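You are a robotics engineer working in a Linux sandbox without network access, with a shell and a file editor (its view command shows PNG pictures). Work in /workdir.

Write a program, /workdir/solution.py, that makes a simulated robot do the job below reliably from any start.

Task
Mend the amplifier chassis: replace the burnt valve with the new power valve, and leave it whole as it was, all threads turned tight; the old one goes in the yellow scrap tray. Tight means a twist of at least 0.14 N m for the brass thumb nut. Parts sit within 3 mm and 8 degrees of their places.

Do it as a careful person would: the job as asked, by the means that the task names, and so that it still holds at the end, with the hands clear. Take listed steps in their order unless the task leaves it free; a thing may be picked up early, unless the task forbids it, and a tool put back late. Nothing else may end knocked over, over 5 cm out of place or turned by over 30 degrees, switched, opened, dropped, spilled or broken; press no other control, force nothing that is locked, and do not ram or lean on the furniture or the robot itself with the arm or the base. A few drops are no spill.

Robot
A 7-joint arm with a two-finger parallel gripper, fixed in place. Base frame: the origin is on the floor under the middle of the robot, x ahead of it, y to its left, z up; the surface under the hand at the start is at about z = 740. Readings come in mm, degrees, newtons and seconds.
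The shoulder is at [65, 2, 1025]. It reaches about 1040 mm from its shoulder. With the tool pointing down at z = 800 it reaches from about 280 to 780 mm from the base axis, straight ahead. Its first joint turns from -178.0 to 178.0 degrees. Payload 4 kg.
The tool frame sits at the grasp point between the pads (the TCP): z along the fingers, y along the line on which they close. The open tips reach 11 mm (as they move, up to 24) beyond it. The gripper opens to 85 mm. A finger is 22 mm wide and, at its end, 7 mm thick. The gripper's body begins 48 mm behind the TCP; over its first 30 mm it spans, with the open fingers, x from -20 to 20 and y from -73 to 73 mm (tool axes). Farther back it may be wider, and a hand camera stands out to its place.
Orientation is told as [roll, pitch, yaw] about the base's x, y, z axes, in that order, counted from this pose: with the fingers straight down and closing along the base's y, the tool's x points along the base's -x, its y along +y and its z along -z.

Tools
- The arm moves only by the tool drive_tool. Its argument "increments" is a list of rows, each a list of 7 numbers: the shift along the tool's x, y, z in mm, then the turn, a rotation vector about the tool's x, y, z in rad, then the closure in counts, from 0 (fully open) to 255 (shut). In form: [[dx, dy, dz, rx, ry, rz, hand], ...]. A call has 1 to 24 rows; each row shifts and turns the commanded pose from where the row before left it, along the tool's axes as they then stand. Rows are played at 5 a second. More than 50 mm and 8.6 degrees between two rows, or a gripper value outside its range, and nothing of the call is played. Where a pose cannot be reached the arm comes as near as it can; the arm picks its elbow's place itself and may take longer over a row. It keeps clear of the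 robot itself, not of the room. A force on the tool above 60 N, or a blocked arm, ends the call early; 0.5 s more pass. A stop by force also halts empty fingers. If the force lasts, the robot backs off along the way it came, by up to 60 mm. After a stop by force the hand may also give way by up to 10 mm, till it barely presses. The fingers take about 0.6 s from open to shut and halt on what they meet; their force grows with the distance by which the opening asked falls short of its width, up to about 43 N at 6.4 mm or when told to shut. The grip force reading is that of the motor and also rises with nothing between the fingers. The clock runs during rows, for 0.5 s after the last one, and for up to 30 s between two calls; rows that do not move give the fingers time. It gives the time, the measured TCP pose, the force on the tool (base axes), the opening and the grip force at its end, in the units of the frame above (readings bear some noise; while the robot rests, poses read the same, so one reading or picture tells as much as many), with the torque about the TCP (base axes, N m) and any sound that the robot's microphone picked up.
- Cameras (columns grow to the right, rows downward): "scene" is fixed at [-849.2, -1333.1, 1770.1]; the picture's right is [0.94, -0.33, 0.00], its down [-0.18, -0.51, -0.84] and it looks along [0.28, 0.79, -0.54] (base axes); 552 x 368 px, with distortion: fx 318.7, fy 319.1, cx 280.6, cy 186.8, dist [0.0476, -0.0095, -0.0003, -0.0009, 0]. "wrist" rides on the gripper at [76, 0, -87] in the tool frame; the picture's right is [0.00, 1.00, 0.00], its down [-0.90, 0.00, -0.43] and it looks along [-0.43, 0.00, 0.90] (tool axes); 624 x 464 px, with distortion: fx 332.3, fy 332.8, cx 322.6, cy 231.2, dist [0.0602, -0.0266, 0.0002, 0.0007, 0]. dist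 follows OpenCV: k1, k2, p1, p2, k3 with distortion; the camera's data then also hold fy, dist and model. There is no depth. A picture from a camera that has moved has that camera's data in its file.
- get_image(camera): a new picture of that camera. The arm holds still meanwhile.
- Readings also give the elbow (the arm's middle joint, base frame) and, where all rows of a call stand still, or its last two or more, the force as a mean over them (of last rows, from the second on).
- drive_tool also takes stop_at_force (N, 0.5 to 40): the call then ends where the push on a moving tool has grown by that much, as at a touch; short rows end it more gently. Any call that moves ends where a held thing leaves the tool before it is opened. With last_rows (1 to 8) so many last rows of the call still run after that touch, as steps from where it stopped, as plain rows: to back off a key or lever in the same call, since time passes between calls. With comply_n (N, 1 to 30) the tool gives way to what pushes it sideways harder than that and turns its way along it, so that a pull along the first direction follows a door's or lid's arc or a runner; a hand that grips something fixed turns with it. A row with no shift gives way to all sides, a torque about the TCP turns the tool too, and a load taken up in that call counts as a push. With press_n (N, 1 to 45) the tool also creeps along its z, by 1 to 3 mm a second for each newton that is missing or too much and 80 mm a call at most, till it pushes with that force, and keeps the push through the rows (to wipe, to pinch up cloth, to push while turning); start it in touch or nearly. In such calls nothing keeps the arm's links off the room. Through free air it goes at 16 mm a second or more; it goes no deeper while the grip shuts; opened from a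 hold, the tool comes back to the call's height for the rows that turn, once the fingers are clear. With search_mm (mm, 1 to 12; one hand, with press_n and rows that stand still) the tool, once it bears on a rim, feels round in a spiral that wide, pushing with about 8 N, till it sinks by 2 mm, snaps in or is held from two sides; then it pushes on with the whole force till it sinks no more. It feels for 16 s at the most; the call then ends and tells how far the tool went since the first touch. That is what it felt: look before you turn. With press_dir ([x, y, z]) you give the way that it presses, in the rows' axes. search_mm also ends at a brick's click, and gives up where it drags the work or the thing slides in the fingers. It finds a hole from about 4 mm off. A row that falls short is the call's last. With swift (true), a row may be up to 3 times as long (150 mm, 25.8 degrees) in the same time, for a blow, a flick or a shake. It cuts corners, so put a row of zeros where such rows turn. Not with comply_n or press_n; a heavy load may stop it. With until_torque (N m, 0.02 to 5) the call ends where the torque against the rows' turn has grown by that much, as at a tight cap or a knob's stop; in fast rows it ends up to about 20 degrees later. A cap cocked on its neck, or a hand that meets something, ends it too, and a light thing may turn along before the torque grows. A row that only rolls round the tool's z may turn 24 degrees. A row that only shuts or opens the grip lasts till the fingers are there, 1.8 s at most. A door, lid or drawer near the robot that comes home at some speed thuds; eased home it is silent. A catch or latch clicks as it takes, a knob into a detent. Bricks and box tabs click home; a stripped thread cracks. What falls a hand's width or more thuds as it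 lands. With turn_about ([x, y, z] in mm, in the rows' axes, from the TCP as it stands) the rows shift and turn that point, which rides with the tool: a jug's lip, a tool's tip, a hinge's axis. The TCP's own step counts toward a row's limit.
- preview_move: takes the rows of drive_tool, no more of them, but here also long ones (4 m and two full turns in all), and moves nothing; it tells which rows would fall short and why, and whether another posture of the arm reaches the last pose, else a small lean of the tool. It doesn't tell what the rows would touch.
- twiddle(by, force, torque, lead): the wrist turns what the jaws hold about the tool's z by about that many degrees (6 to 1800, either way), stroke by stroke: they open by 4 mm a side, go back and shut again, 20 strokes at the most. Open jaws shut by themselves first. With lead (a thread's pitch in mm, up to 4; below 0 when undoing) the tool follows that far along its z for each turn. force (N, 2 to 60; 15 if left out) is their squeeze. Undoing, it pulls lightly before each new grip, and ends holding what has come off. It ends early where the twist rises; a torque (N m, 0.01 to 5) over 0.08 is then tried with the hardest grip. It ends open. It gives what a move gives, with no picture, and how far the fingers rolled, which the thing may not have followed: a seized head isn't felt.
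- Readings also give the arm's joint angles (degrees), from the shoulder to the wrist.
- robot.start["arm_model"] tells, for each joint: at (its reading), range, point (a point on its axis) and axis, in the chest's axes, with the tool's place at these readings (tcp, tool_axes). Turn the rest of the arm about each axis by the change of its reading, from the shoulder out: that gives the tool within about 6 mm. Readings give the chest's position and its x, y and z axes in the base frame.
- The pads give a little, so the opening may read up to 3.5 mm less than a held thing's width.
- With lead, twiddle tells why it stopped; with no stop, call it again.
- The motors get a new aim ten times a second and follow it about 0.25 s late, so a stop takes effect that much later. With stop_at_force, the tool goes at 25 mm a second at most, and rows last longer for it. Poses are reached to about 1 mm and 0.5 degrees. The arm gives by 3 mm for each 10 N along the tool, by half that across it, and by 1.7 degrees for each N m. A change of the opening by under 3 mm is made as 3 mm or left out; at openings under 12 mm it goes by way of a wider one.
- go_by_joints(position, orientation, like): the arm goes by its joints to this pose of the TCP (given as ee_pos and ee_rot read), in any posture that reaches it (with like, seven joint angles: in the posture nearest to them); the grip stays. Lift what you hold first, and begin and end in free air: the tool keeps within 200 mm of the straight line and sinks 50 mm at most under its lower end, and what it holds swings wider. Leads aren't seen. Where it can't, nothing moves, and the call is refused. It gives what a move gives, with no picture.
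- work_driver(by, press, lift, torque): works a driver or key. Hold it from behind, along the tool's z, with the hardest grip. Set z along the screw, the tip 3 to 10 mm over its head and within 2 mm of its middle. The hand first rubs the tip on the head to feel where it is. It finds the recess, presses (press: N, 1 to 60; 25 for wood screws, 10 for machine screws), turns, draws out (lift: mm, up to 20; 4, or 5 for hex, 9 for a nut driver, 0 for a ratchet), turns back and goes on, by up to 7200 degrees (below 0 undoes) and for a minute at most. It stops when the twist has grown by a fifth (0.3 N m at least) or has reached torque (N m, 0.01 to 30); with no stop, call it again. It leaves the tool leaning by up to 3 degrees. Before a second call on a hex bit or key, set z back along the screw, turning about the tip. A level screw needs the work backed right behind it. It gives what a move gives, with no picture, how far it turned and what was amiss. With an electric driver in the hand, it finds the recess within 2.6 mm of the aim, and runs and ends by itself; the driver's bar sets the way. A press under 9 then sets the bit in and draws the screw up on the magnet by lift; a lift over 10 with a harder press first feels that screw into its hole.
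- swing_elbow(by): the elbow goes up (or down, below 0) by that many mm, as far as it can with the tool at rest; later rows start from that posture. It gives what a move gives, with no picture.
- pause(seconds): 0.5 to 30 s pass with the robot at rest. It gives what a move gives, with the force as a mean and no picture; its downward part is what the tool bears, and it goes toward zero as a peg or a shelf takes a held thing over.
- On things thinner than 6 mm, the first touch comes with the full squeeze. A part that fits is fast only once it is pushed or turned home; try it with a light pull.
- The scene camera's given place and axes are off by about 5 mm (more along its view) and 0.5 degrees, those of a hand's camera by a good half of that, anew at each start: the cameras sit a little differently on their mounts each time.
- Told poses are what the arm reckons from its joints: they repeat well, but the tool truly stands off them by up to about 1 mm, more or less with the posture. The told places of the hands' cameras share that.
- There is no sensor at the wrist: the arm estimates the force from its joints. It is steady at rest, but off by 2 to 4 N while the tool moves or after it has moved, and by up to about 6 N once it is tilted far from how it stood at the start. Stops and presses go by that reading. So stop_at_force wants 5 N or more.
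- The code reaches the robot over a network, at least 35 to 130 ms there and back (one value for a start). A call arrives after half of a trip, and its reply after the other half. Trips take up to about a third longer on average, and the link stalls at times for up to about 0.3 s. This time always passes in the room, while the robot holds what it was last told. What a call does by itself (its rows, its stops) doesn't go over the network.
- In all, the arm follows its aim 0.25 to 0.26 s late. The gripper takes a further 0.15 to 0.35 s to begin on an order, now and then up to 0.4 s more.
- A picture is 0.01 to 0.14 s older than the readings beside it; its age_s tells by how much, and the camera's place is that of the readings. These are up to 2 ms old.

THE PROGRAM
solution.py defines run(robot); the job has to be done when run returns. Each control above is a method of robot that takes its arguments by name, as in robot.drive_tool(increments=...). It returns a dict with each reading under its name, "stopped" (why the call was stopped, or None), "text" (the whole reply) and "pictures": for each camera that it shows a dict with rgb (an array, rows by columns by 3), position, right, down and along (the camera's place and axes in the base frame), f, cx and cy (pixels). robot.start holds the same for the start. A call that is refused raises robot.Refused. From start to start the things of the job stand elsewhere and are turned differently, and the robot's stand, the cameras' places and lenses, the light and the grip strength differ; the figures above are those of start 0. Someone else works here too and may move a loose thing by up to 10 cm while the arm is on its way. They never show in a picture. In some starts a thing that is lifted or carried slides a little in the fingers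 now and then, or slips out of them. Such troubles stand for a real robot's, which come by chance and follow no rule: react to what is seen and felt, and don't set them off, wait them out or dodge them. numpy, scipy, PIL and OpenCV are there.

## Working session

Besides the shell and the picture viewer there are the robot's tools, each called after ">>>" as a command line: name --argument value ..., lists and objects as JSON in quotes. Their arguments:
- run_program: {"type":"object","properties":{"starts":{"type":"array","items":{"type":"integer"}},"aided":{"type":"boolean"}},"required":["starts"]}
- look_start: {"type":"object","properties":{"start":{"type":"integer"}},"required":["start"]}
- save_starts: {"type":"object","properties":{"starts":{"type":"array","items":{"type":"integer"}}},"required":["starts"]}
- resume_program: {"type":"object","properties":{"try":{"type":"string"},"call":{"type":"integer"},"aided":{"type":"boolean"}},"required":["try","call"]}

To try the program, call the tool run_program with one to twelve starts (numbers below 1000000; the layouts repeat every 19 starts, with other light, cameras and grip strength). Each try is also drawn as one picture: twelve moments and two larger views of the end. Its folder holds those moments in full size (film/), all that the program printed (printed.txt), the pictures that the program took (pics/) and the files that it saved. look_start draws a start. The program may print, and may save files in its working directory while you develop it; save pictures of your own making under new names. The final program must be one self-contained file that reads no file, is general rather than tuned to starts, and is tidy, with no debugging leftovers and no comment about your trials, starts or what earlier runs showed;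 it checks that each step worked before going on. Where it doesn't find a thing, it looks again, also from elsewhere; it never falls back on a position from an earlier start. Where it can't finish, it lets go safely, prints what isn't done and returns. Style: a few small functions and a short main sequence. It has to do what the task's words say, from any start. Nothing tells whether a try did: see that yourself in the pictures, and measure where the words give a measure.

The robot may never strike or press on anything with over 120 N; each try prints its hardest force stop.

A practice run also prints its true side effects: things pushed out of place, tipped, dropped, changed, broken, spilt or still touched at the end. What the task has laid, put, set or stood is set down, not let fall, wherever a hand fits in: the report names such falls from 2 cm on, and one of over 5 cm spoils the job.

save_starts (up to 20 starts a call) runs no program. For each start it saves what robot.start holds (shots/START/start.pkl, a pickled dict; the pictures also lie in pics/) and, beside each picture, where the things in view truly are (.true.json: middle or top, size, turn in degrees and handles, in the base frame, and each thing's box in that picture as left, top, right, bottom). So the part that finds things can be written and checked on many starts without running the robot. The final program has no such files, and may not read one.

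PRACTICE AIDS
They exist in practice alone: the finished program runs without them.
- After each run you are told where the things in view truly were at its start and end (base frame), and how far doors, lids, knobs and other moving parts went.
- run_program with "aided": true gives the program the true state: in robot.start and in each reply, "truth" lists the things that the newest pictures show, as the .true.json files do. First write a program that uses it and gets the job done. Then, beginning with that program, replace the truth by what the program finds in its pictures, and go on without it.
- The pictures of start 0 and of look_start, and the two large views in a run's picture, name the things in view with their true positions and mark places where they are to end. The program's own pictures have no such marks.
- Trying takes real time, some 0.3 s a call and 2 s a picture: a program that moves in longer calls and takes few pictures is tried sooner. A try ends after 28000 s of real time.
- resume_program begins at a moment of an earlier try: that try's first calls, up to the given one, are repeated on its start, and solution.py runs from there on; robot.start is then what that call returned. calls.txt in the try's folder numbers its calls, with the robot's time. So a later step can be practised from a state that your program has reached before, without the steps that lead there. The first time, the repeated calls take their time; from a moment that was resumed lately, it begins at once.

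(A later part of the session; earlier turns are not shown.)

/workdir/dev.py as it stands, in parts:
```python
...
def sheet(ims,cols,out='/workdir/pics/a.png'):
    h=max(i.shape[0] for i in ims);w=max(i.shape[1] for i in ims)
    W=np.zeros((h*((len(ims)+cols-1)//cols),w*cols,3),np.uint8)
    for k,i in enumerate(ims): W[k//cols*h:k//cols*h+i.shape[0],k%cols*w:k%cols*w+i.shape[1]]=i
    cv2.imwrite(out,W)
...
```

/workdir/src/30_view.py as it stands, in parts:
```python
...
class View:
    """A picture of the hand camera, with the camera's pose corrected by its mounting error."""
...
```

```bash
cd /workdir && cat src/30_view.py src/40_arm.py
```

```text
# ---------------------------------------------------------------- pictures

class View:
    """A picture of the hand camera, with the camera's pose corrected by its mounting error."""

    def __init__(self, picture, mount, tool, opening):
        self.rgb = cv2.GaussianBlur(picture["rgb"].astype(np.float32), (0, 0), 0.7)
        self.told = shift(*picture["position"])
        self.told[:3, :3] = Rotation.from_matrix(
            np.c_[picture["right"], picture["down"], picture["along"]]).as_matrix()
        self.focal = np.array([picture["f"], picture.get("fy", picture["f"])])
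        self.centre = np.array([picture["cx"], picture["cy"]])
        self.lens = picture.get("dist", np.zeros(5))
        self.tool, self.camera = tool, self.told @ twist(mount)
        self.blank_fingers(opening)

    def blank_fingers(self, opening):
        hidden = np.zeros(self.rgb.shape[:2], np.uint8)
        for low, high in finger_boxes(opening):
            corners = self.pixels(place(self.tool, list(product(*zip(low, high)))))
            cv2.fillConvexPoly(hidden, cv2.convexHull(np.int32(np.round(corners))), 1)
        self.rgb[cv2.dilate(hidden, np.ones((5, 5))) > 0] = np.nan

    def pixels(self, points, camera=None):
        local = place(inv(self.camera if camera is None else camera), points)
        xy = np.clip(local[..., :2] / np.maximum(local[..., 2:], 1.0), -1.6, 1.6)
        x, y = xy[..., 0], xy[..., 1]
        k1, k2, p1, p2, k3 = self.lens
        r2 = x * x + y * y
        bent = xy * (1 + r2 * (k1 + r2 * (k2 + r2 * k3)))[..., None]
        bent += np.stack([2 * p1 * x * y + p2 * (r2 + 2 * x * x), p1 * (r2 + 2 * y * y) + 2 * p2 * x * y], -1)
        return bent * self.focal + self.centre

    def at_pixels(self, pixels):
        """The colours at a 2-D array of pixels; NaN outside the picture and on the fingers."""
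        return cv2.remap(self.rgb, np.float32(pixels), None, cv2.INTER_LINEAR,
                         borderMode=cv2.BORDER_CONSTANT, borderValue=(np.nan,) * 3)

    def colours(self, points):
        return self.at_pixels(self.pixels(points))


def nearest_edges(view, curves, reach):
    """For each piece of the curves: the strongest edge within reach pixels, its normal and its strength."""
    a = view.pixels(np.vstack([curve[:-1] for curve in curves]))
    b = view.pixels(np.vstack([curve[1:] for curve in curves]))
    normal = (b - a)[:, ::-1] * (1, -1) / (norm(b - a, axis=1, keepdims=True) + 1e-9)
    steps = np.arange(-reach - 0.75, reach + 0.76, 0.25)
    profile = np.mean([view.at_pixels((a + (b - a) * part)[:, None] + steps[:, None] * normal[:, None])
                       for part in (0.2, 0.5, 0.8)], axis=0)
    profile = np.sqrt(profile + 4)
    slope = np.nan_to_num(norm(profile[:, 4:] - profile[:, :-4], axis=2))
    peak = (slope[:, 1:-1] >= slope[:, :-2]) & (slope[:, 1:-1] > slope[:, 2:])
    steps, slope = steps[3:-3], slope[:, 1:-1] * peak
    best = np.argmax(slope * np.exp(-0.5 * (steps / reach) ** 2), axis=1)
    seen = np.isfinite(profile).all(axis=(1, 2))
    return (a + b) / 2 + steps[best, None] * normal, normal, np.where(seen, slope[np.arange(len(best)), best], np.nan)


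def middles(curves):
    return np.vstack([(curve[:-1] + curve[1:]) / 2 for curve in curves])


def fit_edges(views, outline, start, leeway, reaches=(5, 3, 2, 1.5)):
    """Adjust the numbers of outline(numbers, view) to the edges seen; also gives the share of it that is matched."""
    numbers = np.array(start, float)
    for reach in reaches:
        edges = [nearest_edges(view, outline(numbers, view), reach) for view in views]

        def misses(trial):
            across = [np.sum((view.pixels(middles(outline(trial, view))) - spot) * normal, axis=1)
                      * np.sqrt(np.clip(np.nan_to_num(strength) / 0.8, 0, 1))
                      for view, (spot, normal, strength) in zip(views, edges)]
            return np.concatenate(across + [(trial - start) / leeway])

        numbers = least_squares(misses, numbers, loss="cauchy", f_scale=reach / 3, max_nfev=8).x
    strength = np.concatenate([nearest_edges(view, outline(numbers, view), 1)[2] for view in views])
    return numbers, np.sum(strength > 0.25) / max(np.isfinite(strength).sum(), 0.4 * len(strength))


def fit_pose(views, outline, guess, leeway, reaches=(5, 3, 2, 1.5)):
    """Refine a thing's pose within a leeway of shifts and turns in its own frame (0: fixed)."""
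    free = np.flatnonzero(leeway)

    def posed(numbers):
        six = np.zeros(6)
        six[free] = numbers
        return guess @ twist(six)

    def curves(numbers, view):
        pose = posed(numbers)
        return [place(pose, curve) for curve in outline(place(inv(pose), view.camera[:3, 3]))]

    numbers, quality = fit_edges(views, curves, np.zeros(len(free)), np.array(leeway)[free], reaches)
    return posed(numbers), quality


def grid(half, pitch):
    axis = np.arange(-(half // pitch), half // pitch + 1) * float(pitch)
    return np.meshgrid(axis, axis)


def contrast(values, spread, full):
    """How far each value lies over those around it, from -1 to 1; 0 where nothing is seen."""
    seen = np.isfinite(values)
    mean = (cv2.GaussianBlur(np.nan_to_num(values), (0, 0), spread)
            / (cv2.GaussianBlur(np.float32(seen), (0, 0), spread) + 1e-6))
    return np.nan_to_num(np.clip((values - mean) / full, -1, 1))


def band(x, y, half_x, half_y, inner, outer):
    """1 where a point lies between two distances from the border of a rectangle (inside is below 0)."""
    out = np.maximum(np.abs(x) - half_x, np.abs(y) - half_y)
    return 1.0 * ((out >= inner) & (out < outer))


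@dataclass
class Pattern:
    """How a thing looks from above: a colour feature and where it is high or low around the thing."""
    feature: object
    weights: object
    size: float
    pitch: float
    yaws: range

    def search(self, views, plane, half, count=1):
        """The best matches on a level plane, within half of its origin, as (score, pose)."""
        x, y = grid(half + self.size, self.pitch)
        maps = [self.feature(*np.log(view.colours(place(plane, np.dstack([x, y, 0 * x]))) + 8).transpose(2, 0, 1))
                for view in views]
        feature = np.float32(np.sum(maps, axis=0) / np.maximum(np.count_nonzero(maps, axis=0), 1))
        u, v = grid(self.size, self.pitch)
        best, best_yaw = np.full(x.shape, -1.0), np.zeros(x.shape)
        for yaw in self.yaws:
            c, s = np.cos(np.radians(yaw)), np.sin(np.radians(yaw))
            weights = self.weights(c * u + s * v, c * v - s * u)
            weights = np.where(weights > 0, weights / weights.clip(0).sum(), weights / (-weights).clip(0).sum()) / 2
            score = cv2.filter2D(feature, -1, np.float32(weights), borderType=cv2.BORDER_CONSTANT)
            best_yaw[score > best] = yaw
            best = np.maximum(best, score)
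        best[np.maximum(np.abs(x), np.abs(y)) > half] = -1
        found = []
        for _ in range(count):
            at = np.unravel_index(np.argmax(best), best.shape)
            found.append((best[at], plane @ flat(x[at], y[at], best_yaw[at])))
            best[np.hypot(x - x[at], y - y[at]) < max(self.size / 5, 15)] = -1
        return found


BOARD = Pattern(lambda r, g, b: contrast(np.minimum(r - b, 0.5) + 0.3 * g.clip(4.2), 6, 0.1),
                lambda x, y: band(x, y, 305, 150, 0, 30) - band(x, y, 305, 150, -30, 0), 385, 6, range(0, 180, 2))
TRAY = Pattern(lambda r, g, b: contrast(2 * g - b - 0.5 * r, 10, 0.25),
               lambda x, y: band(x, y, 65, 50, -12, 0) - band(x, y, 65, 50, 3, 18), 110, 3, range(0, 180, 3))
GUARD = Pattern(lambda r, g, b: contrast(r - g, 12, 0.15),
                lambda x, y: band(x, y, 84, 23, -9, 0) - band(x, y, 84, 23, 2, 12), 104, 2, range(0, 180, 2))


# ---------------------------------------------------------------- moving the arm

def hand(yaw, tilt=0.0):
    """The hand with its camera looking along yaw; a tilt above 0 leans it so that the camera comes up."""
    return turn("z", yaw) @ turn("y", tilt) @ DOWN


def raised(pose, by):
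    return shift(z=by) @ pose


def viewpoint(target, distance, yaw, tilt):
    """The tool pose that shows the target a little above the picture's middle, clear of the fingers."""
    return shift(*target) @ hand(yaw, tilt) @ inv(CAMERA @ turn("y", 8) @ shift(z=distance))


class Arm:
    """The robot, what it holds, and moves that keep clear of the solids."""

    def __init__(self, robot, solids):
        self.robot, self.state, self.solids = robot, robot.start, solids
        self.opening = self.width
        self.mount = np.zeros(6)
        self.load = None

    @property
    def pose(self):
        pose = shift(*self.state["ee_pos"])
        pose[:3, :3] = Rotation.from_euler("xyz", self.state["ee_rot"], degrees=True).as_matrix()
        return pose @ DOWN

    @property
    def width(self):
        return self.state["gripper_width"]

    @property
    def joints(self):
        return np.array(self.state["joint angles"])

    def note(self, reply):
        self.state = reply
        if self.load is not None and (self.width < 10 or "left" in (reply["stopped"] or "")):
            self.load = None
            raise Failed("the part slipped out of the fingers")
        return reply["stopped"]

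    def drive(self, poses, **options):
        """Go through the poses, one to a row; tells why it stopped early, if it did."""
        closure = round(255 * (1 - self.opening / OPEN))
        steps = [inv(a) @ b for a, b in zip([self.pose] + poses, poses)]
        rows = [[*step[:3, 3].tolist(), *Rotation.from_matrix(step[:3, :3]).as_rotvec().tolist(), max(closure, 0)]
                for step in steps]
        for i in range(0, len(rows), 24):
            stopped = self.note(self.robot.drive_tool(increments=rows[i:i + 24], **options))
            if stopped:
                return stopped
        return None

    def move(self, pose, step=35, **options):
        return self.drive(steps_between(self.pose, pose, step)[1:], **options)

    def settle(self, pose):
        """Move to a near pose and work off what the arm fell short."""
        for _ in range(3):
            self.move(pose, 10)
            far, turned = gap(self.pose, pose)
            if far < 0.45 and turned < 0.3:
                return

    def grip(self, opening):
        self.opening = opening
        self.note(self.robot.drive_tool(increments=[[0] * 6 + [round(255 * (1 - opening / OPEN))]] * 2))

    def release(self, opening):
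        self.load = None
        self.grip(opening)

    def look(self):
        picture = self.robot.get_image(camera="wrist")["pictures"]["wrist"]
        return View(picture, self.mount, self.pose, self.width)

    def points(self, opening=None):
        points = hand_points(round(self.width if opening is None else opening))
        return points if self.load is None else np.vstack([points, self.load])

    def is_free(self, poses, points, room):
        solids = self.solids()
        return all(clearance(pose, points, solids) >= room for pose in poses)

    def gate(self, pose, points):
        """The pose over everything from which this one is reached in a straight line; None if there is none."""
        rise = max(0, CLEAR_HEIGHT - place(pose, points)[:, 2].min())
        room = min(8, clearance(pose, points, self.solids()) - 0.5)
        inward = unit((SHOULDER - pose[:3, 3]) * (1, 1, 0))
        for back in (0, 40, 80, 130, 180, 240):
            gate = raised(shift(*back * inward) @ pose, rise)
            way = steps_between(gate, pose, 20)
            if np.isfinite(posture(way)[0]) and self.is_free(way, points, room):
                return gate
        return None

    def choose(self, options, opening=None, room=8):
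        """Of the options (cost, poses, ...), the cheapest whose poses are in reach and leave the hand room."""
        ranked = []
        for option in options:
            strain, q = posture(option[1])
            if np.isfinite(strain):
                ranked.append((option[0] + strain + np.abs(q[0] - self.joints).max() / 200, len(ranked), option))
        bare, points = hand_points(round(self.width if opening is None else opening)), self.points(opening)
        for _, _, option in sorted(ranked):
            poses = option[1]
            if (self.is_free(poses[::-1], bare, room) and self.is_free(poses[:1], points, room)
                    and self.gate(poses[0], points) is not None):
                return option
        return None

    def goes_straight(self, pose, q):
        """Whether a straight move to the pose is free and leaves the arm near the posture q."""
        way = steps_between(self.pose, pose)
        strain, angles = posture(way)
        return (np.isfinite(strain) and max(unlike(angles[0], self.joints), unlike(angles[-1], q)) < 45
                and self.is_free(way, self.points(), min(8, self.room(way[0]) - 1, self.room(pose) - 1)))

    def room(self, pose):
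        return clearance(pose, self.points(), self.solids())

    def travel(self, *poses):
        """Go to the first pose, over everything if need be, in a posture that also serves for the others."""
        pose = poses[0]
        if not self.goes_straight(pose, posture(poses)[1][0]):
            leave, enter = self.gate(self.pose, self.points()), self.gate(pose, self.points())
            if enter is None:
                raise Failed("no way to the next pose")
            if leave is not None and gap(leave, self.pose)[0] > 3:
                self.move(leave)
            q = posture([enter, *poses])[1][0]
            if self.goes_straight(enter, q):
                self.move(enter)
            if gap(self.pose, enter)[0] > 5 or gap(self.pose, enter)[1] > 3:
                self.swing(enter, q)
        if max(gap(self.pose, pose)) > 1.5:
            self.move(pose)
        if gap(self.pose, pose)[0] > 6 or gap(self.pose, pose)[1] > 4:
            raise Failed("the arm fell short of its pose")

    def swing(self, pose, q):
        """Go by the joints, by way of an upright pose higher up if the direct way is too low or is refused."""
        if self.swing_is_free(self.joints, q) and self.by_joints(pose, q):
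            return
        for here, angles in ((self.pose, self.joints), (pose, q)):
            side = bearing(here[:3, 3] - SHOULDER)
            upright = np.array([side, 15, 0, 75, 0, 90, np.clip(angles[6] + angles[4] * np.cos(np.radians(angles[5])), -165, 165)])
            self.by_joints(tool_pose(upright), upright)
        if not self.by_joints(pose, q):
            raise Failed("no way to the next pose")

    def swing_is_free(self, start, end):
        return self.is_free([tool_pose(q) for q in np.linspace(start, end, 16)], self.points(), 14)

    def by_joints(self, pose, q, splits=2):
        angles = Rotation.from_matrix((pose @ DOWN)[:3, :3]).as_euler("xyz", degrees=True)
        try:
            self.note(self.robot.go_by_joints(position=pose[:3, 3].tolist(), orientation=angles.tolist(), like=q.tolist()))
            return True
        except self.robot.Refused:
            half = (self.joints + q) / 2
            return splits > 0 and self.by_joints(tool_pose(half), half, splits - 1) and self.by_joints(pose, q, splits - 1)

    def view_of(self, target, distance, slant=15, yaw=None):
        """Look at a point from about that far, that much off the vertical, and along that yaw if one is given."""
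        options = [(abs(abs(17.5 - tilt) - slant) / 10 + 3 * abs(scale - 1)
                    + (0 if yaw is None else abs(wrap(along - yaw)) / 20),
                    [viewpoint(target, distance * scale, along, tilt)])
                   for along in range(0, 360, 15) for tilt in range(-30, 61, 10) for scale in (0.85, 1, 1.25)]
        chosen = self.choose(options, room=15)
        if chosen is None:
            raise Failed("no place to look from")
        self.travel(*chosen[1])
        return self.look()


def unlike(a, b):
    """How far two postures differ, leaving out turns of two joints in line that cancel."""
    d = a - b
    return max(abs(d[0] - d[2]), abs(d[0]) / 3, abs(d[1]), abs(d[4] + d[6]), abs(d[4]) / 2, abs(d[5]))
```

```bash
cd /workdir && cat src/50_bench.py devtail.py x1.py dev.py build.sh truths.py t1.py
```

```text
# ---------------------------------------------------------------- finding the things

LEVEL = (10, 10, 0, 0, 0, 5)


class Bench:
    """Where the things are believed to be."""

    def __init__(self):
        self.board = self.chassis = self.tray = None
        self.things = {}

    def solids(self):
        solids = [Solid(np.eye(4), (2000, 2000), MAT)]
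        for pose, shape in ((self.board, board_solids), (self.chassis, chassis_solids), (self.tray, tray_solids)):
            if pose is not None:
                solids += shape(pose)
        return solids + list(self.things.values())


def facing(pose, yaw):
    """The pose, or the same turned half round, whichever has its x nearer to the yaw."""
    return pose if abs(wrap(bearing(pose[:2, 0]) - yaw)) <= 90 else pose @ turn("z", 180)


def find_board(arm, bench):
    """Look around for the grey board; gives a view that shows all of it."""
    views = [arm.look()]
    start = bearing(arm.pose[:3, 3] - SHOULDER)
    sides = sorted(range(-120, 121, 40), key=lambda side: abs(side - start))
    for side in sides:
        score, board = BOARD.search(views[-1:], shift(z=MAT), 850)[0]
        target = board[:3, 3] if score > 0.25 else place(flat(*SHOULDER[:2], side), (550, 0, MAT))
        for _ in range(2):
            views.append(arm.view_of(target, 560))
            score, board = BOARD.search(views[-1:], shift(z=MAT), 850)[0]
            if score < 0.4:
                break
            board = facing(board, bearing(board[:3, 3] - SHOULDER) - 90)
            board, quality = fit_pose(views[-1:], lambda eye: rectangle(0, 0, 0, 610, 300, 30), board, LEVEL)
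            if quality > 0.5 and norm(board[:3, 3] - target) < 60:
                bench.board = flat(*board[:2, 3], bearing(board[:2, 0]))
                return views[-1]
            target = board[:3, 3]
        views.append(arm.view_of(place(flat(*SHOULDER[:2], side), (550, 0, MAT)), 560))
    raise Failed("the amplifier board was not found")


# ---- development logging
import pickle as _pk, sys as _sys, time as _time
np.set_printoptions(precision=2,suppress=True,linewidth=200)
_look=Arm.look; _note=Arm.note; _N=[0]; _T=[None]
def _chain(n=3):
    f=_sys._getframe(2); out=[]
    while f and len(out)<n:
        if f.f_code.co_name not in ('drive','move','<lambda>','run','_look2','_note2','_run_code','<module>','<listcomp>','attempt'): out.append(f.f_code.co_name)
        f=f.f_back
    return '<'.join(out)
def _look2(self):
    r=self.robot.get_image(camera='wrist'); pic=r['pictures']['wrist']; _T[0]=r.get('truth')
    tag=_chain()
    _pk.dump(dict(pic={k:v for k,v in pic.items()},tool=self.pose,w=self.width,mount=self.mount,truth=_T[0],tag=tag),open(f'v{_N[0]:03d}.pkl','wb'))
    print(f'  [look {_N[0]}] {tag}'); _N[0]+=1
    return View(pic,self.mount,self.pose,self.width)
def _note2(self,r):
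    keys=('time_s','ee_pos','ee_rot','contact_force','torque','gripper_width','grip_force','joint angles','elbow','chest','joints allow','mean force')
    extra=' | '.join(l[:110] for l in r['text'].split('\n') if not l.startswith(keys))
    print('    t%.0f'%r['time_s'],_chain(),r['ee_pos'],r['ee_rot'],'F',r['contact_force'],'Tz',r['torque'][2],'w',r['gripper_width'],'q',np.int32(r['joint angles']).tolist(),extra)
    return _note(self,r)
Arm.look=_look2; Arm.note=_note2
def truth(name):
    return [t for t in (_T[0] or []) if name in t['name']]
def tr(name):
    for t in truth(name): print('      TRUE',t['name'],t.get('centre',t.get('top')),t.get('yaw'),t.get('tilt'))
def xyz(p): return '%.1f %.1f %.1f yaw %.1f'%(*p[:3,3],bearing(p[:2,0]))
def run(robot):
    bench=Bench(); arm=Arm(robot,bench.solids)
    v=find_board(arm,bench); print('board',xyz(bench.board)); tr('board')
    s,g=GUARD.search([v],bench.board@shift(z=GUARD_TOP),300)[0]; g=facing(g,bearing(bench.board[:2,0])); print('guard',s,xyz(g)); tr('guard')
    s,t=TRAY.search([v],bench.board@shift(z=770),380)[0]; print('tray',s,xyz(t)); tr('tray')
    bench.chassis=flat(*g[:2,3],bearing(g[:2,0])); bench.things['g']=Solid(g,(90,30),910)
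    v=arm.view_of(g[:3,3],280)
    blk=bench.board@BLOCK_ON_BOARD
    bench.things['v']=Solid(blk,(0,0),845,20)
    arm.view_of(place(blk,(10,35,0)),260,5); tr('power')
    arm.view_of(place(blk,(10,35,0)),220,40); tr('power')
import pickle,glob
exec(''.join(open(f).read() for f in sorted(glob.glob('/workdir/src/[0-9]*.py'))))
np.set_printoptions(precision=2,suppress=True,linewidth=160)
def tool_of(p,r):
    T=shift(*p); T[:3,:3]=Rotation.from_euler('xyz',r,degrees=True).as_matrix(); return T@DOWN
def old(run,i,mount=np.zeros(6),w=85.3):
    p,r,pic,tr=pickle.load(open(f'/workdir/runs/{run}/v{i:02d}.pkl','rb'))
    v=View(pic,mount,tool_of(p,r),w); v.raw=pic['rgb']; return v
def draw(v,curves,sc=3,crop=None,col=(0,255,0),raw=True,pad=25,size=None):
    px=[v.pixels(c) for c in curves]
    im=np.uint8(v.raw if raw else np.nan_to_num(v.rgb,nan=255))[...,::-1]
    if crop is None:
        a=np.vstack(px); crop=(*np.maximum(a.min(0)-pad,0).astype(int),*np.minimum(a.max(0)+pad,(624,464)).astype(int))
    x0,y0,x1,y1=crop
    if x1<=x0 or y1<=y0: x0,y0,x1,y1=0,0,624,464
    if size: sc=size/max(x1-x0,y1-y0)
    im=cv2.resize(im[y0:y1,x0:x1],None,fx=sc,fy=sc,interpolation=cv2.INTER_CUBIC)
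    for p in px:
        for q in ((p-(x0,y0)+.5)*sc-.5): cv2.circle(im,(int(q[0]*8),int(q[1]*8)),8,col,-1,cv2.LINE_AA,3)
    return im
def sheet(ims,cols,out='/workdir/pics/a.png'):
    h=max(i.shape[0] for i in ims);w=max(i.shape[1] for i in ims)
    W=np.zeros((h*((len(ims)+cols-1)//cols),w*cols,3),np.uint8)
    for k,i in enumerate(ims): W[k//cols*h:k//cols*h+i.shape[0],k%cols*w:k%cols*w+i.shape[1]]=i
    cv2.imwrite(out,W)
from truths import things
def shot(i):
    s=pickle.load(open(f'/workdir/shots/{i}/start.pkl','rb')); pic=s['pictures']['wrist']
    v=View(pic,np.zeros(6),tool_of(s['ee_pos'],s['ee_rot']),s['gripper_width']); v.raw=pic['rgb']; return v
def true_board(i):
    tr,y=things(i%19)['yellow scrap tray inside'][0]
    return flat(*tr[:2],y)@shift(-222,75)
#!/bin/bash
# build.sh [extra files]  -> solution.py
cd /workdir; cat src/[0-9]*.py "$@" > solution.py; python3 -m py_compile solution.py
import json,numpy as np
def things(i):
    th={}
    for c in ('wrist','scene'):
        for t in json.load(open(f'shots/{i}/pics/000_{c}.true.json'))['things']:
            th[(t['name'],tuple(t.get('centre',t.get('top'))))]=t
    out={}
    for (n,c),t in th.items():
        if n=='power valve' and c[2]<820: n='spare'
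        out.setdefault(n,[]).append((np.array(c),t['yaw']))
    return out
if __name__=='__main__':
    import cv2
    W=np.full((4*330,5*380,3),255,np.uint8)
    for i in range(19):
        t=things(i); tr,y=t['yellow scrap tray inside'][0]
        if i==6: y=-44
        a=np.radians(y); B=np.array([[np.cos(a),-np.sin(a)],[np.sin(a),np.cos(a)]])
        o=tr[:2]-B@[222,-75]
        f=lambda p: B.T@(np.array(p[:2])-o)
        ch,cy=t['amplifier chassis'][0]; sp,sy=t['spare'][0]
        blk=o+B@[205,60]
        print(i,'sh',f([60,0]).round(),'ch',f(ch).round(),cy-y,'spare',f(sp).round(),sp[2],(sy-y+180)%360-180,'dist blk %.0f sp %.0f ch %.0f tray %.0f'%tuple(np.linalg.norm(p[:2]-[60,0]) for p in (blk,sp,ch,tr)))
        px=lambda p:(int(i%5*380+190+p[0]*.4),int(i//5*330+90-p[1]*.4))
        def box(c,yaw,sx,sy,col):
            a=np.radians(yaw);M=np.array([[np.cos(a),-np.sin(a)],[np.sin(a),np.cos(a)]])
            cv2.polylines(W,[np.array([px(c+M@[u*sx/2,v*sy/2]) for u,v in((1,1),(1,-1),(-1,-1),(-1,1))])],True,col,1)
        box(np.zeros(2),0,610,300,(0,0,0));box(f(ch),cy-y,260,155,(255,0,0));box(f(tr),0,130,100,(0,200,200));box(np.array([205,60]),0,46,46,(0,100,200))
        cv2.circle(W,px(f(sp)),6,(0,0,255),1);cv2.circle(W,px(f([60,0])),6,(0,0,0),-1);cv2.circle(W,px(f([60,0])),int(700*.4),(200,200,200),1)
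        cv2.putText(W,str(i),px((-400,150)),0,.6,(0,0,0))
    cv2.imwrite('pics/a.png',W)
from dev import *
nuts=np.array([[368,-137.3],[447.5,-22.5]])
views=[old('003_start0',i) for i in (1,4,5,6,7,8)]+[old('004_start0',i,w=w) for i,w in ((0,85),(4,35),(5,35))]
obs=[]
m0=np.array([3,0,0,0,0,0.])
for v in views:
    v.camera=v.told@twist(m0)
    for k,n in enumerate(nuts):
        x,q=fit_edges([v],lambda x,v:[circle(x[0],x[1],906,11)],n,10,(8,5,3,2,1.5))
        print(k,x,round(q,2))
        if q>.8: obs.append((v,k,v.pixels([[*x,906]])[0]))
def res(x):
    return np.concatenate([v.pixels([[*x[6+2*k:8+2*k],906]],v.told@twist(x[:6]))[0]-p for v,k,p in obs]+[x[:3]/3*.5,x[3:6]/.3*.5])
r=least_squares(res,np.r_[m0,nuts.ravel()]);print(r.x,norm(r.x[6:8]-r.x[8:]),r.fun)
np.save('m0.npy',r.x)
```

```bash
cd /workdir && cat >> dev.py <<'EOF'
def load(run,i,mount=None):
    d=pickle.load(open(glob.glob(f'/workdir/runs/{run}*')[0]+f'/v{i:03d}.pkl','rb')) if '_' not in run else pickle.load(open(f'/workdir/runs/{run}/v{i:03d}.pkl','rb'))
    v=View(d['pic'],d['mount'] if mount is None else mount,d['tool'],d['w']); v.raw=d['pic']['rgb']; v.truth=d['truth']; v.tag=d['tag']; v.w=d['w']; return v
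def nviews(run): return len(glob.glob(f'/workdir/runs/{run}/v[0-9][0-9][0-9].pkl'))
EOF
ls runs runs/009_start1; python3 -c "
from dev import *
ims=[]
for s in (1,3,4,6,8,13,16,17):
    r=f'009_start{s}'; n=nviews(r)
    for i in (n-2,n-1):
        v=load(r,i); ims.append(cv2.resize(v.raw[...,::-1],None,fx=.75,fy=.75,interpolation=cv2.INTER_AREA))
    print(s,[t for t in v.truth if 'power' in t['name']])
sheet(ims,4)
"
```

```text
runs:
002_start0
003_start0
004_start0
005_start0
006_start0
007_start0
009_start1
009_start13
009_start16
009_start17
009_start3
009_start4
009_start6
009_start8

runs/009_start1:
calls.txt
film
film.png
pics
printed.txt
solution.py
v000.pkl
v001.pkl
v002.pkl
v003.pkl
v004.pkl
1 [{'name': 'power valve', 'centre': [460.0, 620.0, 765.0], 'size': [31.0, 31.0, 90.0], 'yaw': 100.0, 'tilt': 92, 'foot_top_z': [744.0, 785.0]}]
3 [{'name': 'power valve', 'centre': [309.0, -474.0, 841.0], 'size': [31.0, 31.0, 90.0], 'yaw': -139.0, 'tilt': 0, 'foot_top_z': [796.0, 886.0]}, {'name': 'power valve', 'centre': [189.0, -760.0, 765.0], 'size': [31.0, 31.0, 90.0], 'yaw': 56.0, 'tilt': 92, 'foot_top_z': [747.0, 783.0]}]
4 [{'name': 'power valve', 'centre': [498.0, -482.0, 841.0], 'size': [31.0, 31.0, 90.0], 'yaw': -178.0, 'tilt': 0, 'foot_top_z': [796.0, 886.0]}, {'name': 'power valve', 'centre': [223.0, -514.0, 798.0], 'size': [31.0, 31.0, 90.0], 'yaw': -180.0, 'tilt': 0, 'foot_top_z': [753.0, 843.0]}]
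6 [{'name': 'power valve', 'centre': [117.0, 529.0, 841.0], 'size': [31.0, 31.0, 90.0], 'yaw': -43.0, 'tilt': 0, 'foot_top_z': [796.0, 886.0]}, {'name': 'power valve', 'centre': [437.0, 469.0, 765.0], 'size': [31.0, 31.0, 90.0], 'yaw': 33.0, 'tilt': 92, 'foot_top_z': [741.0, 788.0]}]
8 [{'name': 'power valve', 'centre': [809.0, 246.0, 765.0], 'size': [31.0, 31.0, 90.0], 'yaw': 26.0, 'tilt': 92, 'foot_top_z': [745.0, 786.0]}]
13 [{'name': 'power valve', 'centre': [392.0, -443.0, 841.0], 'size': [31.0, 31.0, 90.0], 'yaw': -143.0, 'tilt': 0, 'foot_top_z': [796.0, 886.0]}, {'name': 'power valve', 'centre': [215.0, -837.0, 765.0], 'size': [31.0, 31.0, 90.0], 'yaw': 81.0, 'tilt': 92, 'foot_top_z': [744.0, 785.0]}]
16 [{'name': 'power valve', 'centre': [528.0, -384.0, 841.0], 'size': [31.0, 31.0, 90.0], 'yaw': -97.0, 'tilt': 0, 'foot_top_z': [796.0, 886.0]}, {'name': 'power valve', 'centre': [408.0, -757.0, 765.0], 'size': [31.0, 31.0, 90.0], 'yaw': 88.0, 'tilt': 92, 'foot_top_z': [744.0, 786.0]}]
17 [{'name': 'power valve', 'centre': [368.0, 432.0, 841.0], 'size': [31.0, 31.0, 90.0], 'yaw': -50.0, 'tilt': 0, 'foot_top_z': [796.0, 886.0]}, {'name': 'power valve', 'centre': [660.0, 254.0, 765.0], 'size': [31.0, 31.0, 90.0], 'yaw': 42.0, 'tilt': 92, 'foot_top_z': [746.0, 785.0]}]
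```

View /workdir/pics/a.png

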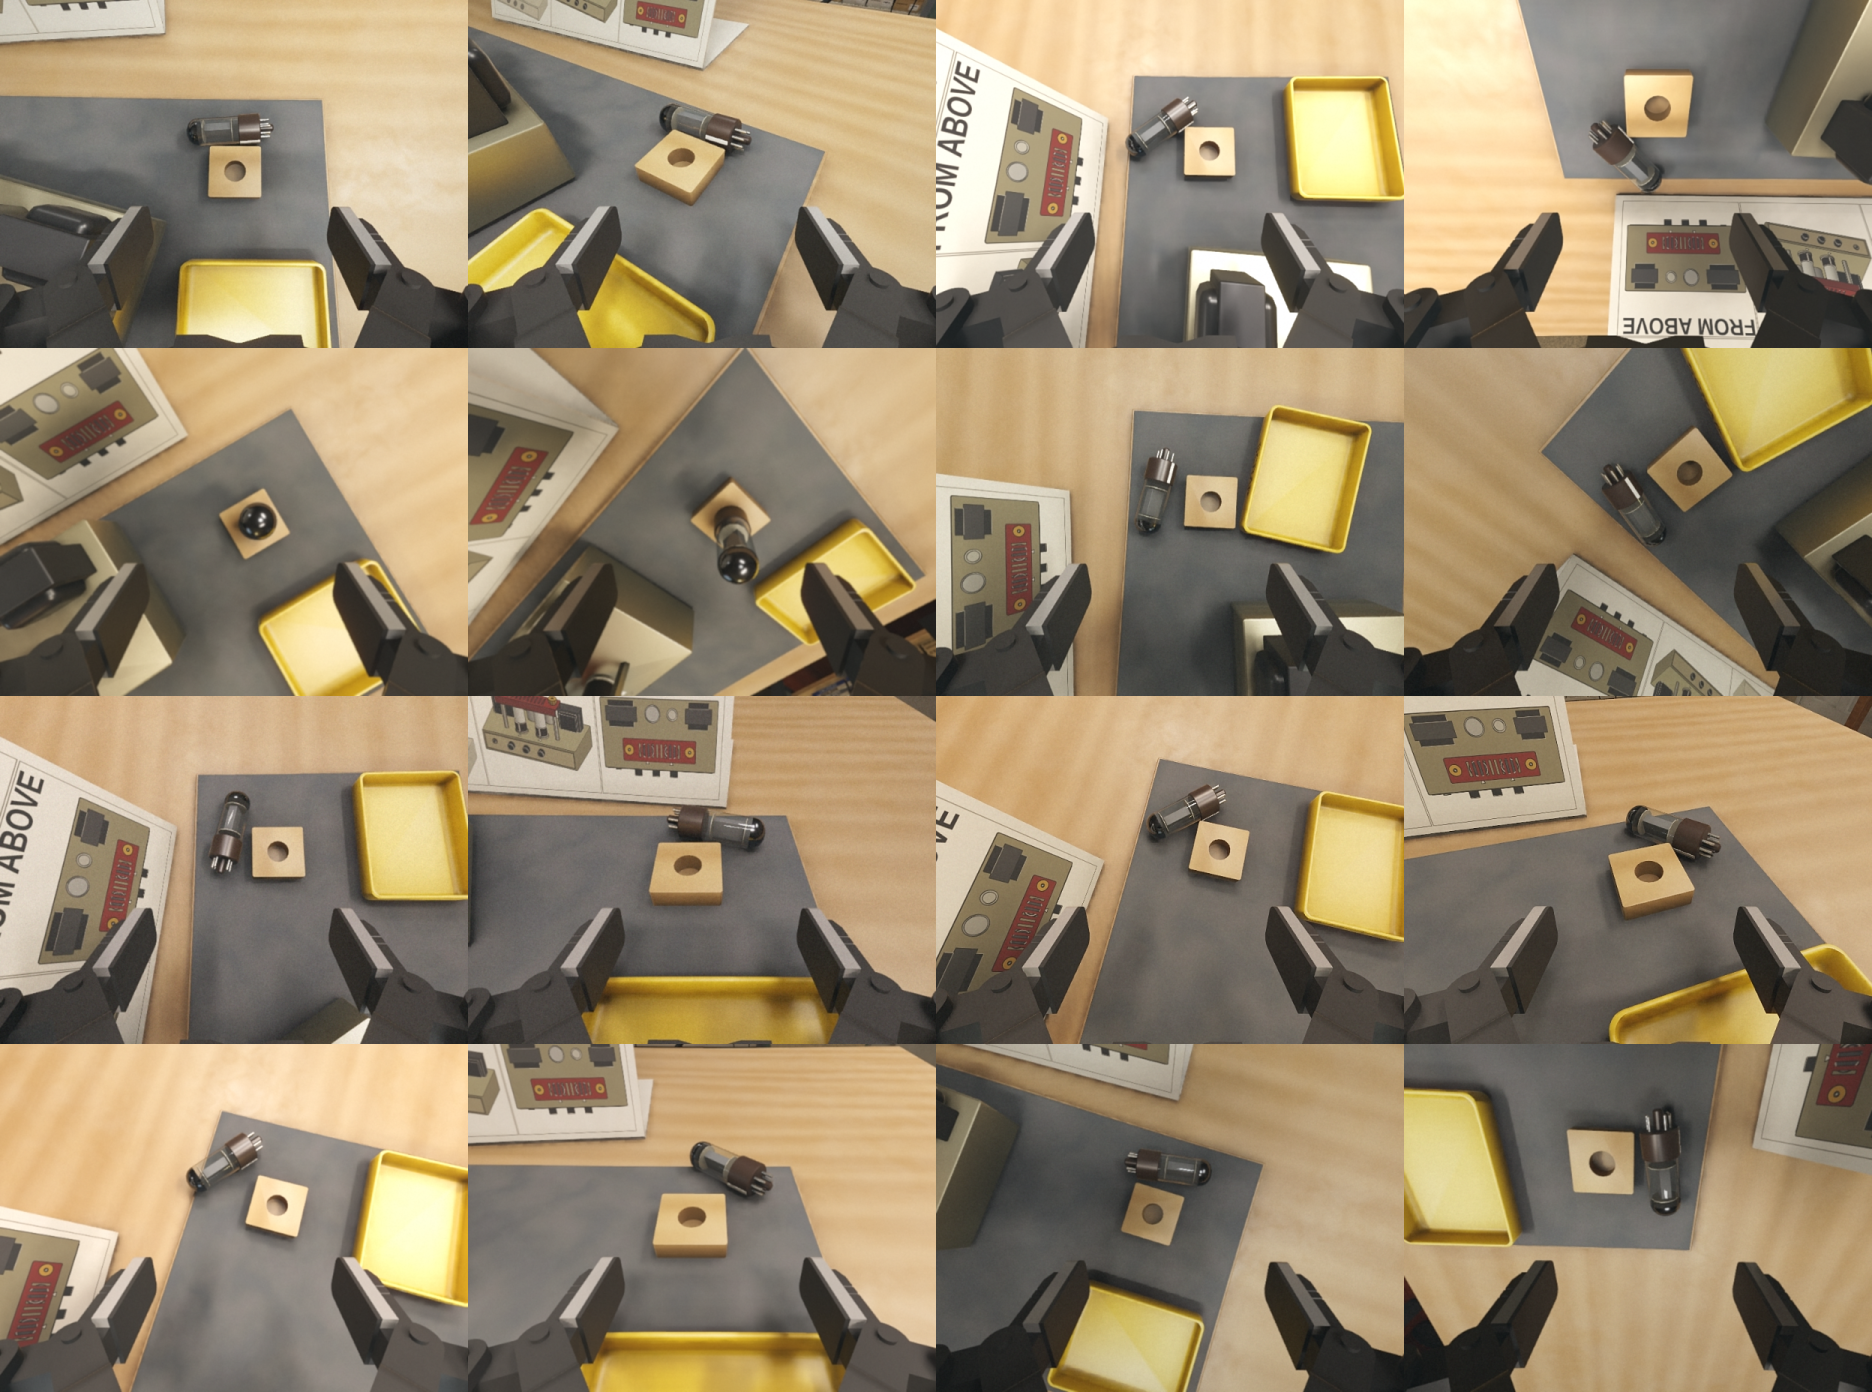

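```bash
cd /workdir && tail -n 45 runs/007_start0/calls.txt | cut -c1-200; tail -n 40 runs/007_start0/solution.py; tail -n 12 runs/007_start0/printed.txt | cut -c1-300
```

```text
87 507.9 s get_image
88 511.7 s drive_tool
89 511.7 s get_image
90 513.1 s drive_tool
91 513.1 s get_image
92 514.5 s drive_tool
93 520.9 s go_by_joints
94 522.2 s drive_tool
95 524.0 s drive_tool
96 524.0 s get_image
97 527.6 s drive_tool
98 527.6 s get_image
99 529.4 s drive_tool
100 529.5 s get_image
101 531.8 s drive_tool
102 533.2 s drive_tool
103 533.2 s get_image
104 538.2 s go_by_joints
105 538.2 s get_image
106 539.6 s drive_tool
107 541.7 s drive_tool
108 541.8 s get_image
109 543.4 s drive_tool
110 544.3 s drive_tool
111 544.4 s get_image
112 545.9 s drive_tool
113 547.3 s drive_tool
114 551.4 s go_by_joints
115 551.5 s get_image
116 552.6 s drive_tool
117 552.7 s get_image
118 554.0 s drive_tool
119 554.0 s get_image
120 568.6 s go_by_joints
121 569.8 s drive_tool
122 571.1 s drive_tool
123 571.2 s get_image
124 573.8 s drive_tool
125 573.8 s get_image
126 575.4 s drive_tool
127 575.5 s get_image
128 577.2 s drive_tool
129 577.3 s get_image
130 578.8 s drive_tool
131 578.8 s get_image
            if not l.startswith(keys): print('     |',l)
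    def snap(s):
        r=s.r.get_image(camera='wrist'); s.truth=r.get('truth')
        pickle.dump((s.last['ee_pos'],s.last['ee_rot'],r['pictures']['wrist'],r.get('truth')),open(f'v{s.n:02d}.pkl','wb')); s.n+=1
        return r['pictures']['wrist']
    def look(s,target,dist,yaw,pitch=25.5,jump=False):
        R=down(yaw,pitch)
        p=np.asarray(target,float)-R@(CAM+ALONG*dist)
        s.jump(p,R) if jump else s.go(p,R)
        s.show('look')
        return s.snap()
def cnt(w): return int(round(np.clip(255*(1-w/85),0,255)))
def tr(a,name):
    for t in a.truth:
        if name in t['name']: print('    ',t['name'],t.get('centre'),t.get('yaw'),t.get('tilt'),t.get('foot_top_z'))
def run(robot):
    a=Arm(robot)
    b=np.array([391.7,-103.3,0.])
    a.go([450,-100,1100],down(-60)); a.jump([450,-100,1100],down(-60)); a.show('home')
    R=down(-55,-25); G=b+[0,0,858]; p=G-8*R[:,2]
    a.grip(cnt(50)); a.go(p-50*R[:,2]+[0,0,20],R); a.snap()
    a.go(p,stop_at_force=8); a.show('at'); a.snap()
    a.grip(255,3); a.show('grip'); a.snap()
    a.go(a.p+[0,0,24],step=3); a.show('pull')
    a.go(a.p+[0,0,150]); a.snap(); tr(a,'burnt')
    R=down(-130,55); G=np.array([375,-432,775.])+np.array([-6,-10,0]); p=G-8*R[:,2]
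    a.jump(p+[0,0,200],R); a.show('over'); a.snap(); tr(a,'burnt')
    a.go(p+[0,0,30]);a.go(p-[0,0,10],stop_at_force=6); a.show('laid'); a.snap(); tr(a,'burnt')
    a.grip(cnt(45),3); a.go(a.p+[0,0,60]); a.snap(); tr(a,'burnt'); a.go(a.p+[0,0,150]); a.grip(0)
    a.look([392,-103,810],300,-55,0,True)
    a.look([392,-103,810],190,-55,10)
    a.look([392,-103,810],300,-55,0)
    v=np.array([510,-415,0.])
    R=down(-10,-15); G=v+[0,0,815]; p=G-8*R[:,2]
    a.jump(p+[0,0,200],R); a.show('x'); a.grip(cnt(50)); a.go(p-50*R[:,2]); a.snap(); a.go(p,stop_at_force=8); a.snap()
    a.grip(255,3); a.show('grip'); a.snap()
    a.go(a.p+[0,0,30],step=5); a.show('lift'); a.snap(); tr(a,'power')
    a.go(a.p+[0,0,170]); a.snap()
    R=down(-45,-15); G=b+[0,0,858]; p=G-8*R[:,2]
    a.jump(p+[0,0,150],R); a.show('x'); a.go(p+[0,0,25]); a.snap(); tr(a,'power')
  File "solution.py", line 111, in run
    a.jump(p+[0,0,150],R); a.show('x'); a.go(p+[0,0,25]); a.snap(); tr(a,'power')
    ~~~~~~^^^^^^^^^^^^^^^
  File "solution.py", line 64, in jump
    s.last=s.r.go_by_joints(position=[float(v) for v in p],orientation=[float(v) for v in rpy_of(R)],like=[float(v) for v in q])
           ~~~~~~~~~~~~~~~~^^^^^^^^^^^^^^^^^^^^^^^^^^^^^^^^^^^^^^^^^^^^^^^^^^^^^^^^^^^^^^^^^^^^^^^^^^^^^^^^^^^^^^^^^^^^^^^^^^^^^
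           ~~~~~~~~~~~~^^
Refused: it found no way there; nothing moved
```

```bash
cd /workdir && python3 truths.py
```

```text
0 sh [-210. -390.] ch [-118.  -24.] -35.0 spare [205.  60.] 798.0 0.0 dist blk 612 sp 612 ch 377 tray 535
1 sh [-200. -516.] ch [ -7. -29.] -16.0 spare [200. 104.] 765.0 100.0 dist blk 704 sp 738 ch 524 tray 610
2 sh [-134. -394.] ch [-98. -15.] -24.0 spare [204.  60.] 798.0 0.0 dist blk 567 sp 566 ch 381 tray 478
3 sh [-205. -526.] ch [-26.   8.] -3.0 spare [230. 110.] 765.0 -168.0 dist blk 715 sp 771 ch 564 tray 621
4 sh [ 367. -454.] ch [-44.  52.] 2.0 spare [204.  60.] 798.0 0.0 dist blk 539 sp 539 ch 652 tray 406
5 sh [-158. -521.] ch [-19.  -4.] 41.0 spare [230. 111.] 765.0 63.0 dist blk 685 sp 742 ch 536 tray 586
6 sh [ 268. -524.] ch [-31. -80.] 1.0 spare [213.  75.] 765.0 77.0 dist blk 588 sp 602 ch 535 tray 452
7 sh [-277. -538.] ch [-77.   1.] 23.0 spare [205.  59.] 798.0 0.0 dist blk 768 sp 768 ch 575 tray 681
8 sh [-129. -594.] ch [-74.  -9.] 31.0 spare [227. 110.] 765.0 71.0 dist blk 734 sp 788 ch 587 tray 626
9 sh [ -55. -550.] ch [-68. -46.] 14.0 spare [238. 118.] 765.0 37.0 dist blk 664 sp 730 ch 504 tray 550
10 sh [-275. -472.] ch [-62.  -2.] 53.0 spare [203.  60.] 798.0 0.0 dist blk 717 sp 715 ch 516 tray 636
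11 sh [-108. -554.] ch [-73.  27.] 18.0 spare [205. 132.] 765.0 -106.0 dist blk 689 sp 754 ch 582 tray 582
12 sh [  93. -487.] ch [-70.  17.] -8.0 spare [230. 110.] 765.0 43.0 dist blk 559 sp 613 ch 530 tray 432
13 sh [-268. -583.] ch [-140.  -20.] -10.0 spare [238. 101.] 765.0 -146.0 dist blk 798 sp 851 ch 577 tray 706
14 sh [-210. -440.] ch [-12.  10.] -11.0 spare [244. 136.] 765.0 -57.0 dist blk 650 sp 733 ch 492 tray 566
15 sh [ 124. -574.] ch [-123.   -6.] 45.0 spare [235. 125.] 765.0 88.0 dist blk 639 sp 708 ch 620 tray 509
16 sh [ -52. -658.] ch [-104.  -21.] 38.0 spare [237. 124.] 765.0 -137.0 dist blk 762 sp 833 ch 639 tray 644
17 sh [ -18. -502.] ch [-94.  39.] -3.0 spare [206. 110.] 765.0 89.0 dist blk 605 sp 652 ch 547 tray 490
18 sh [-122. -555.] ch [-46.  26.] 14.0 spare [229. 126.] 765.0 -178.0 dist blk 697 sp 767 ch 586 tray 591
```

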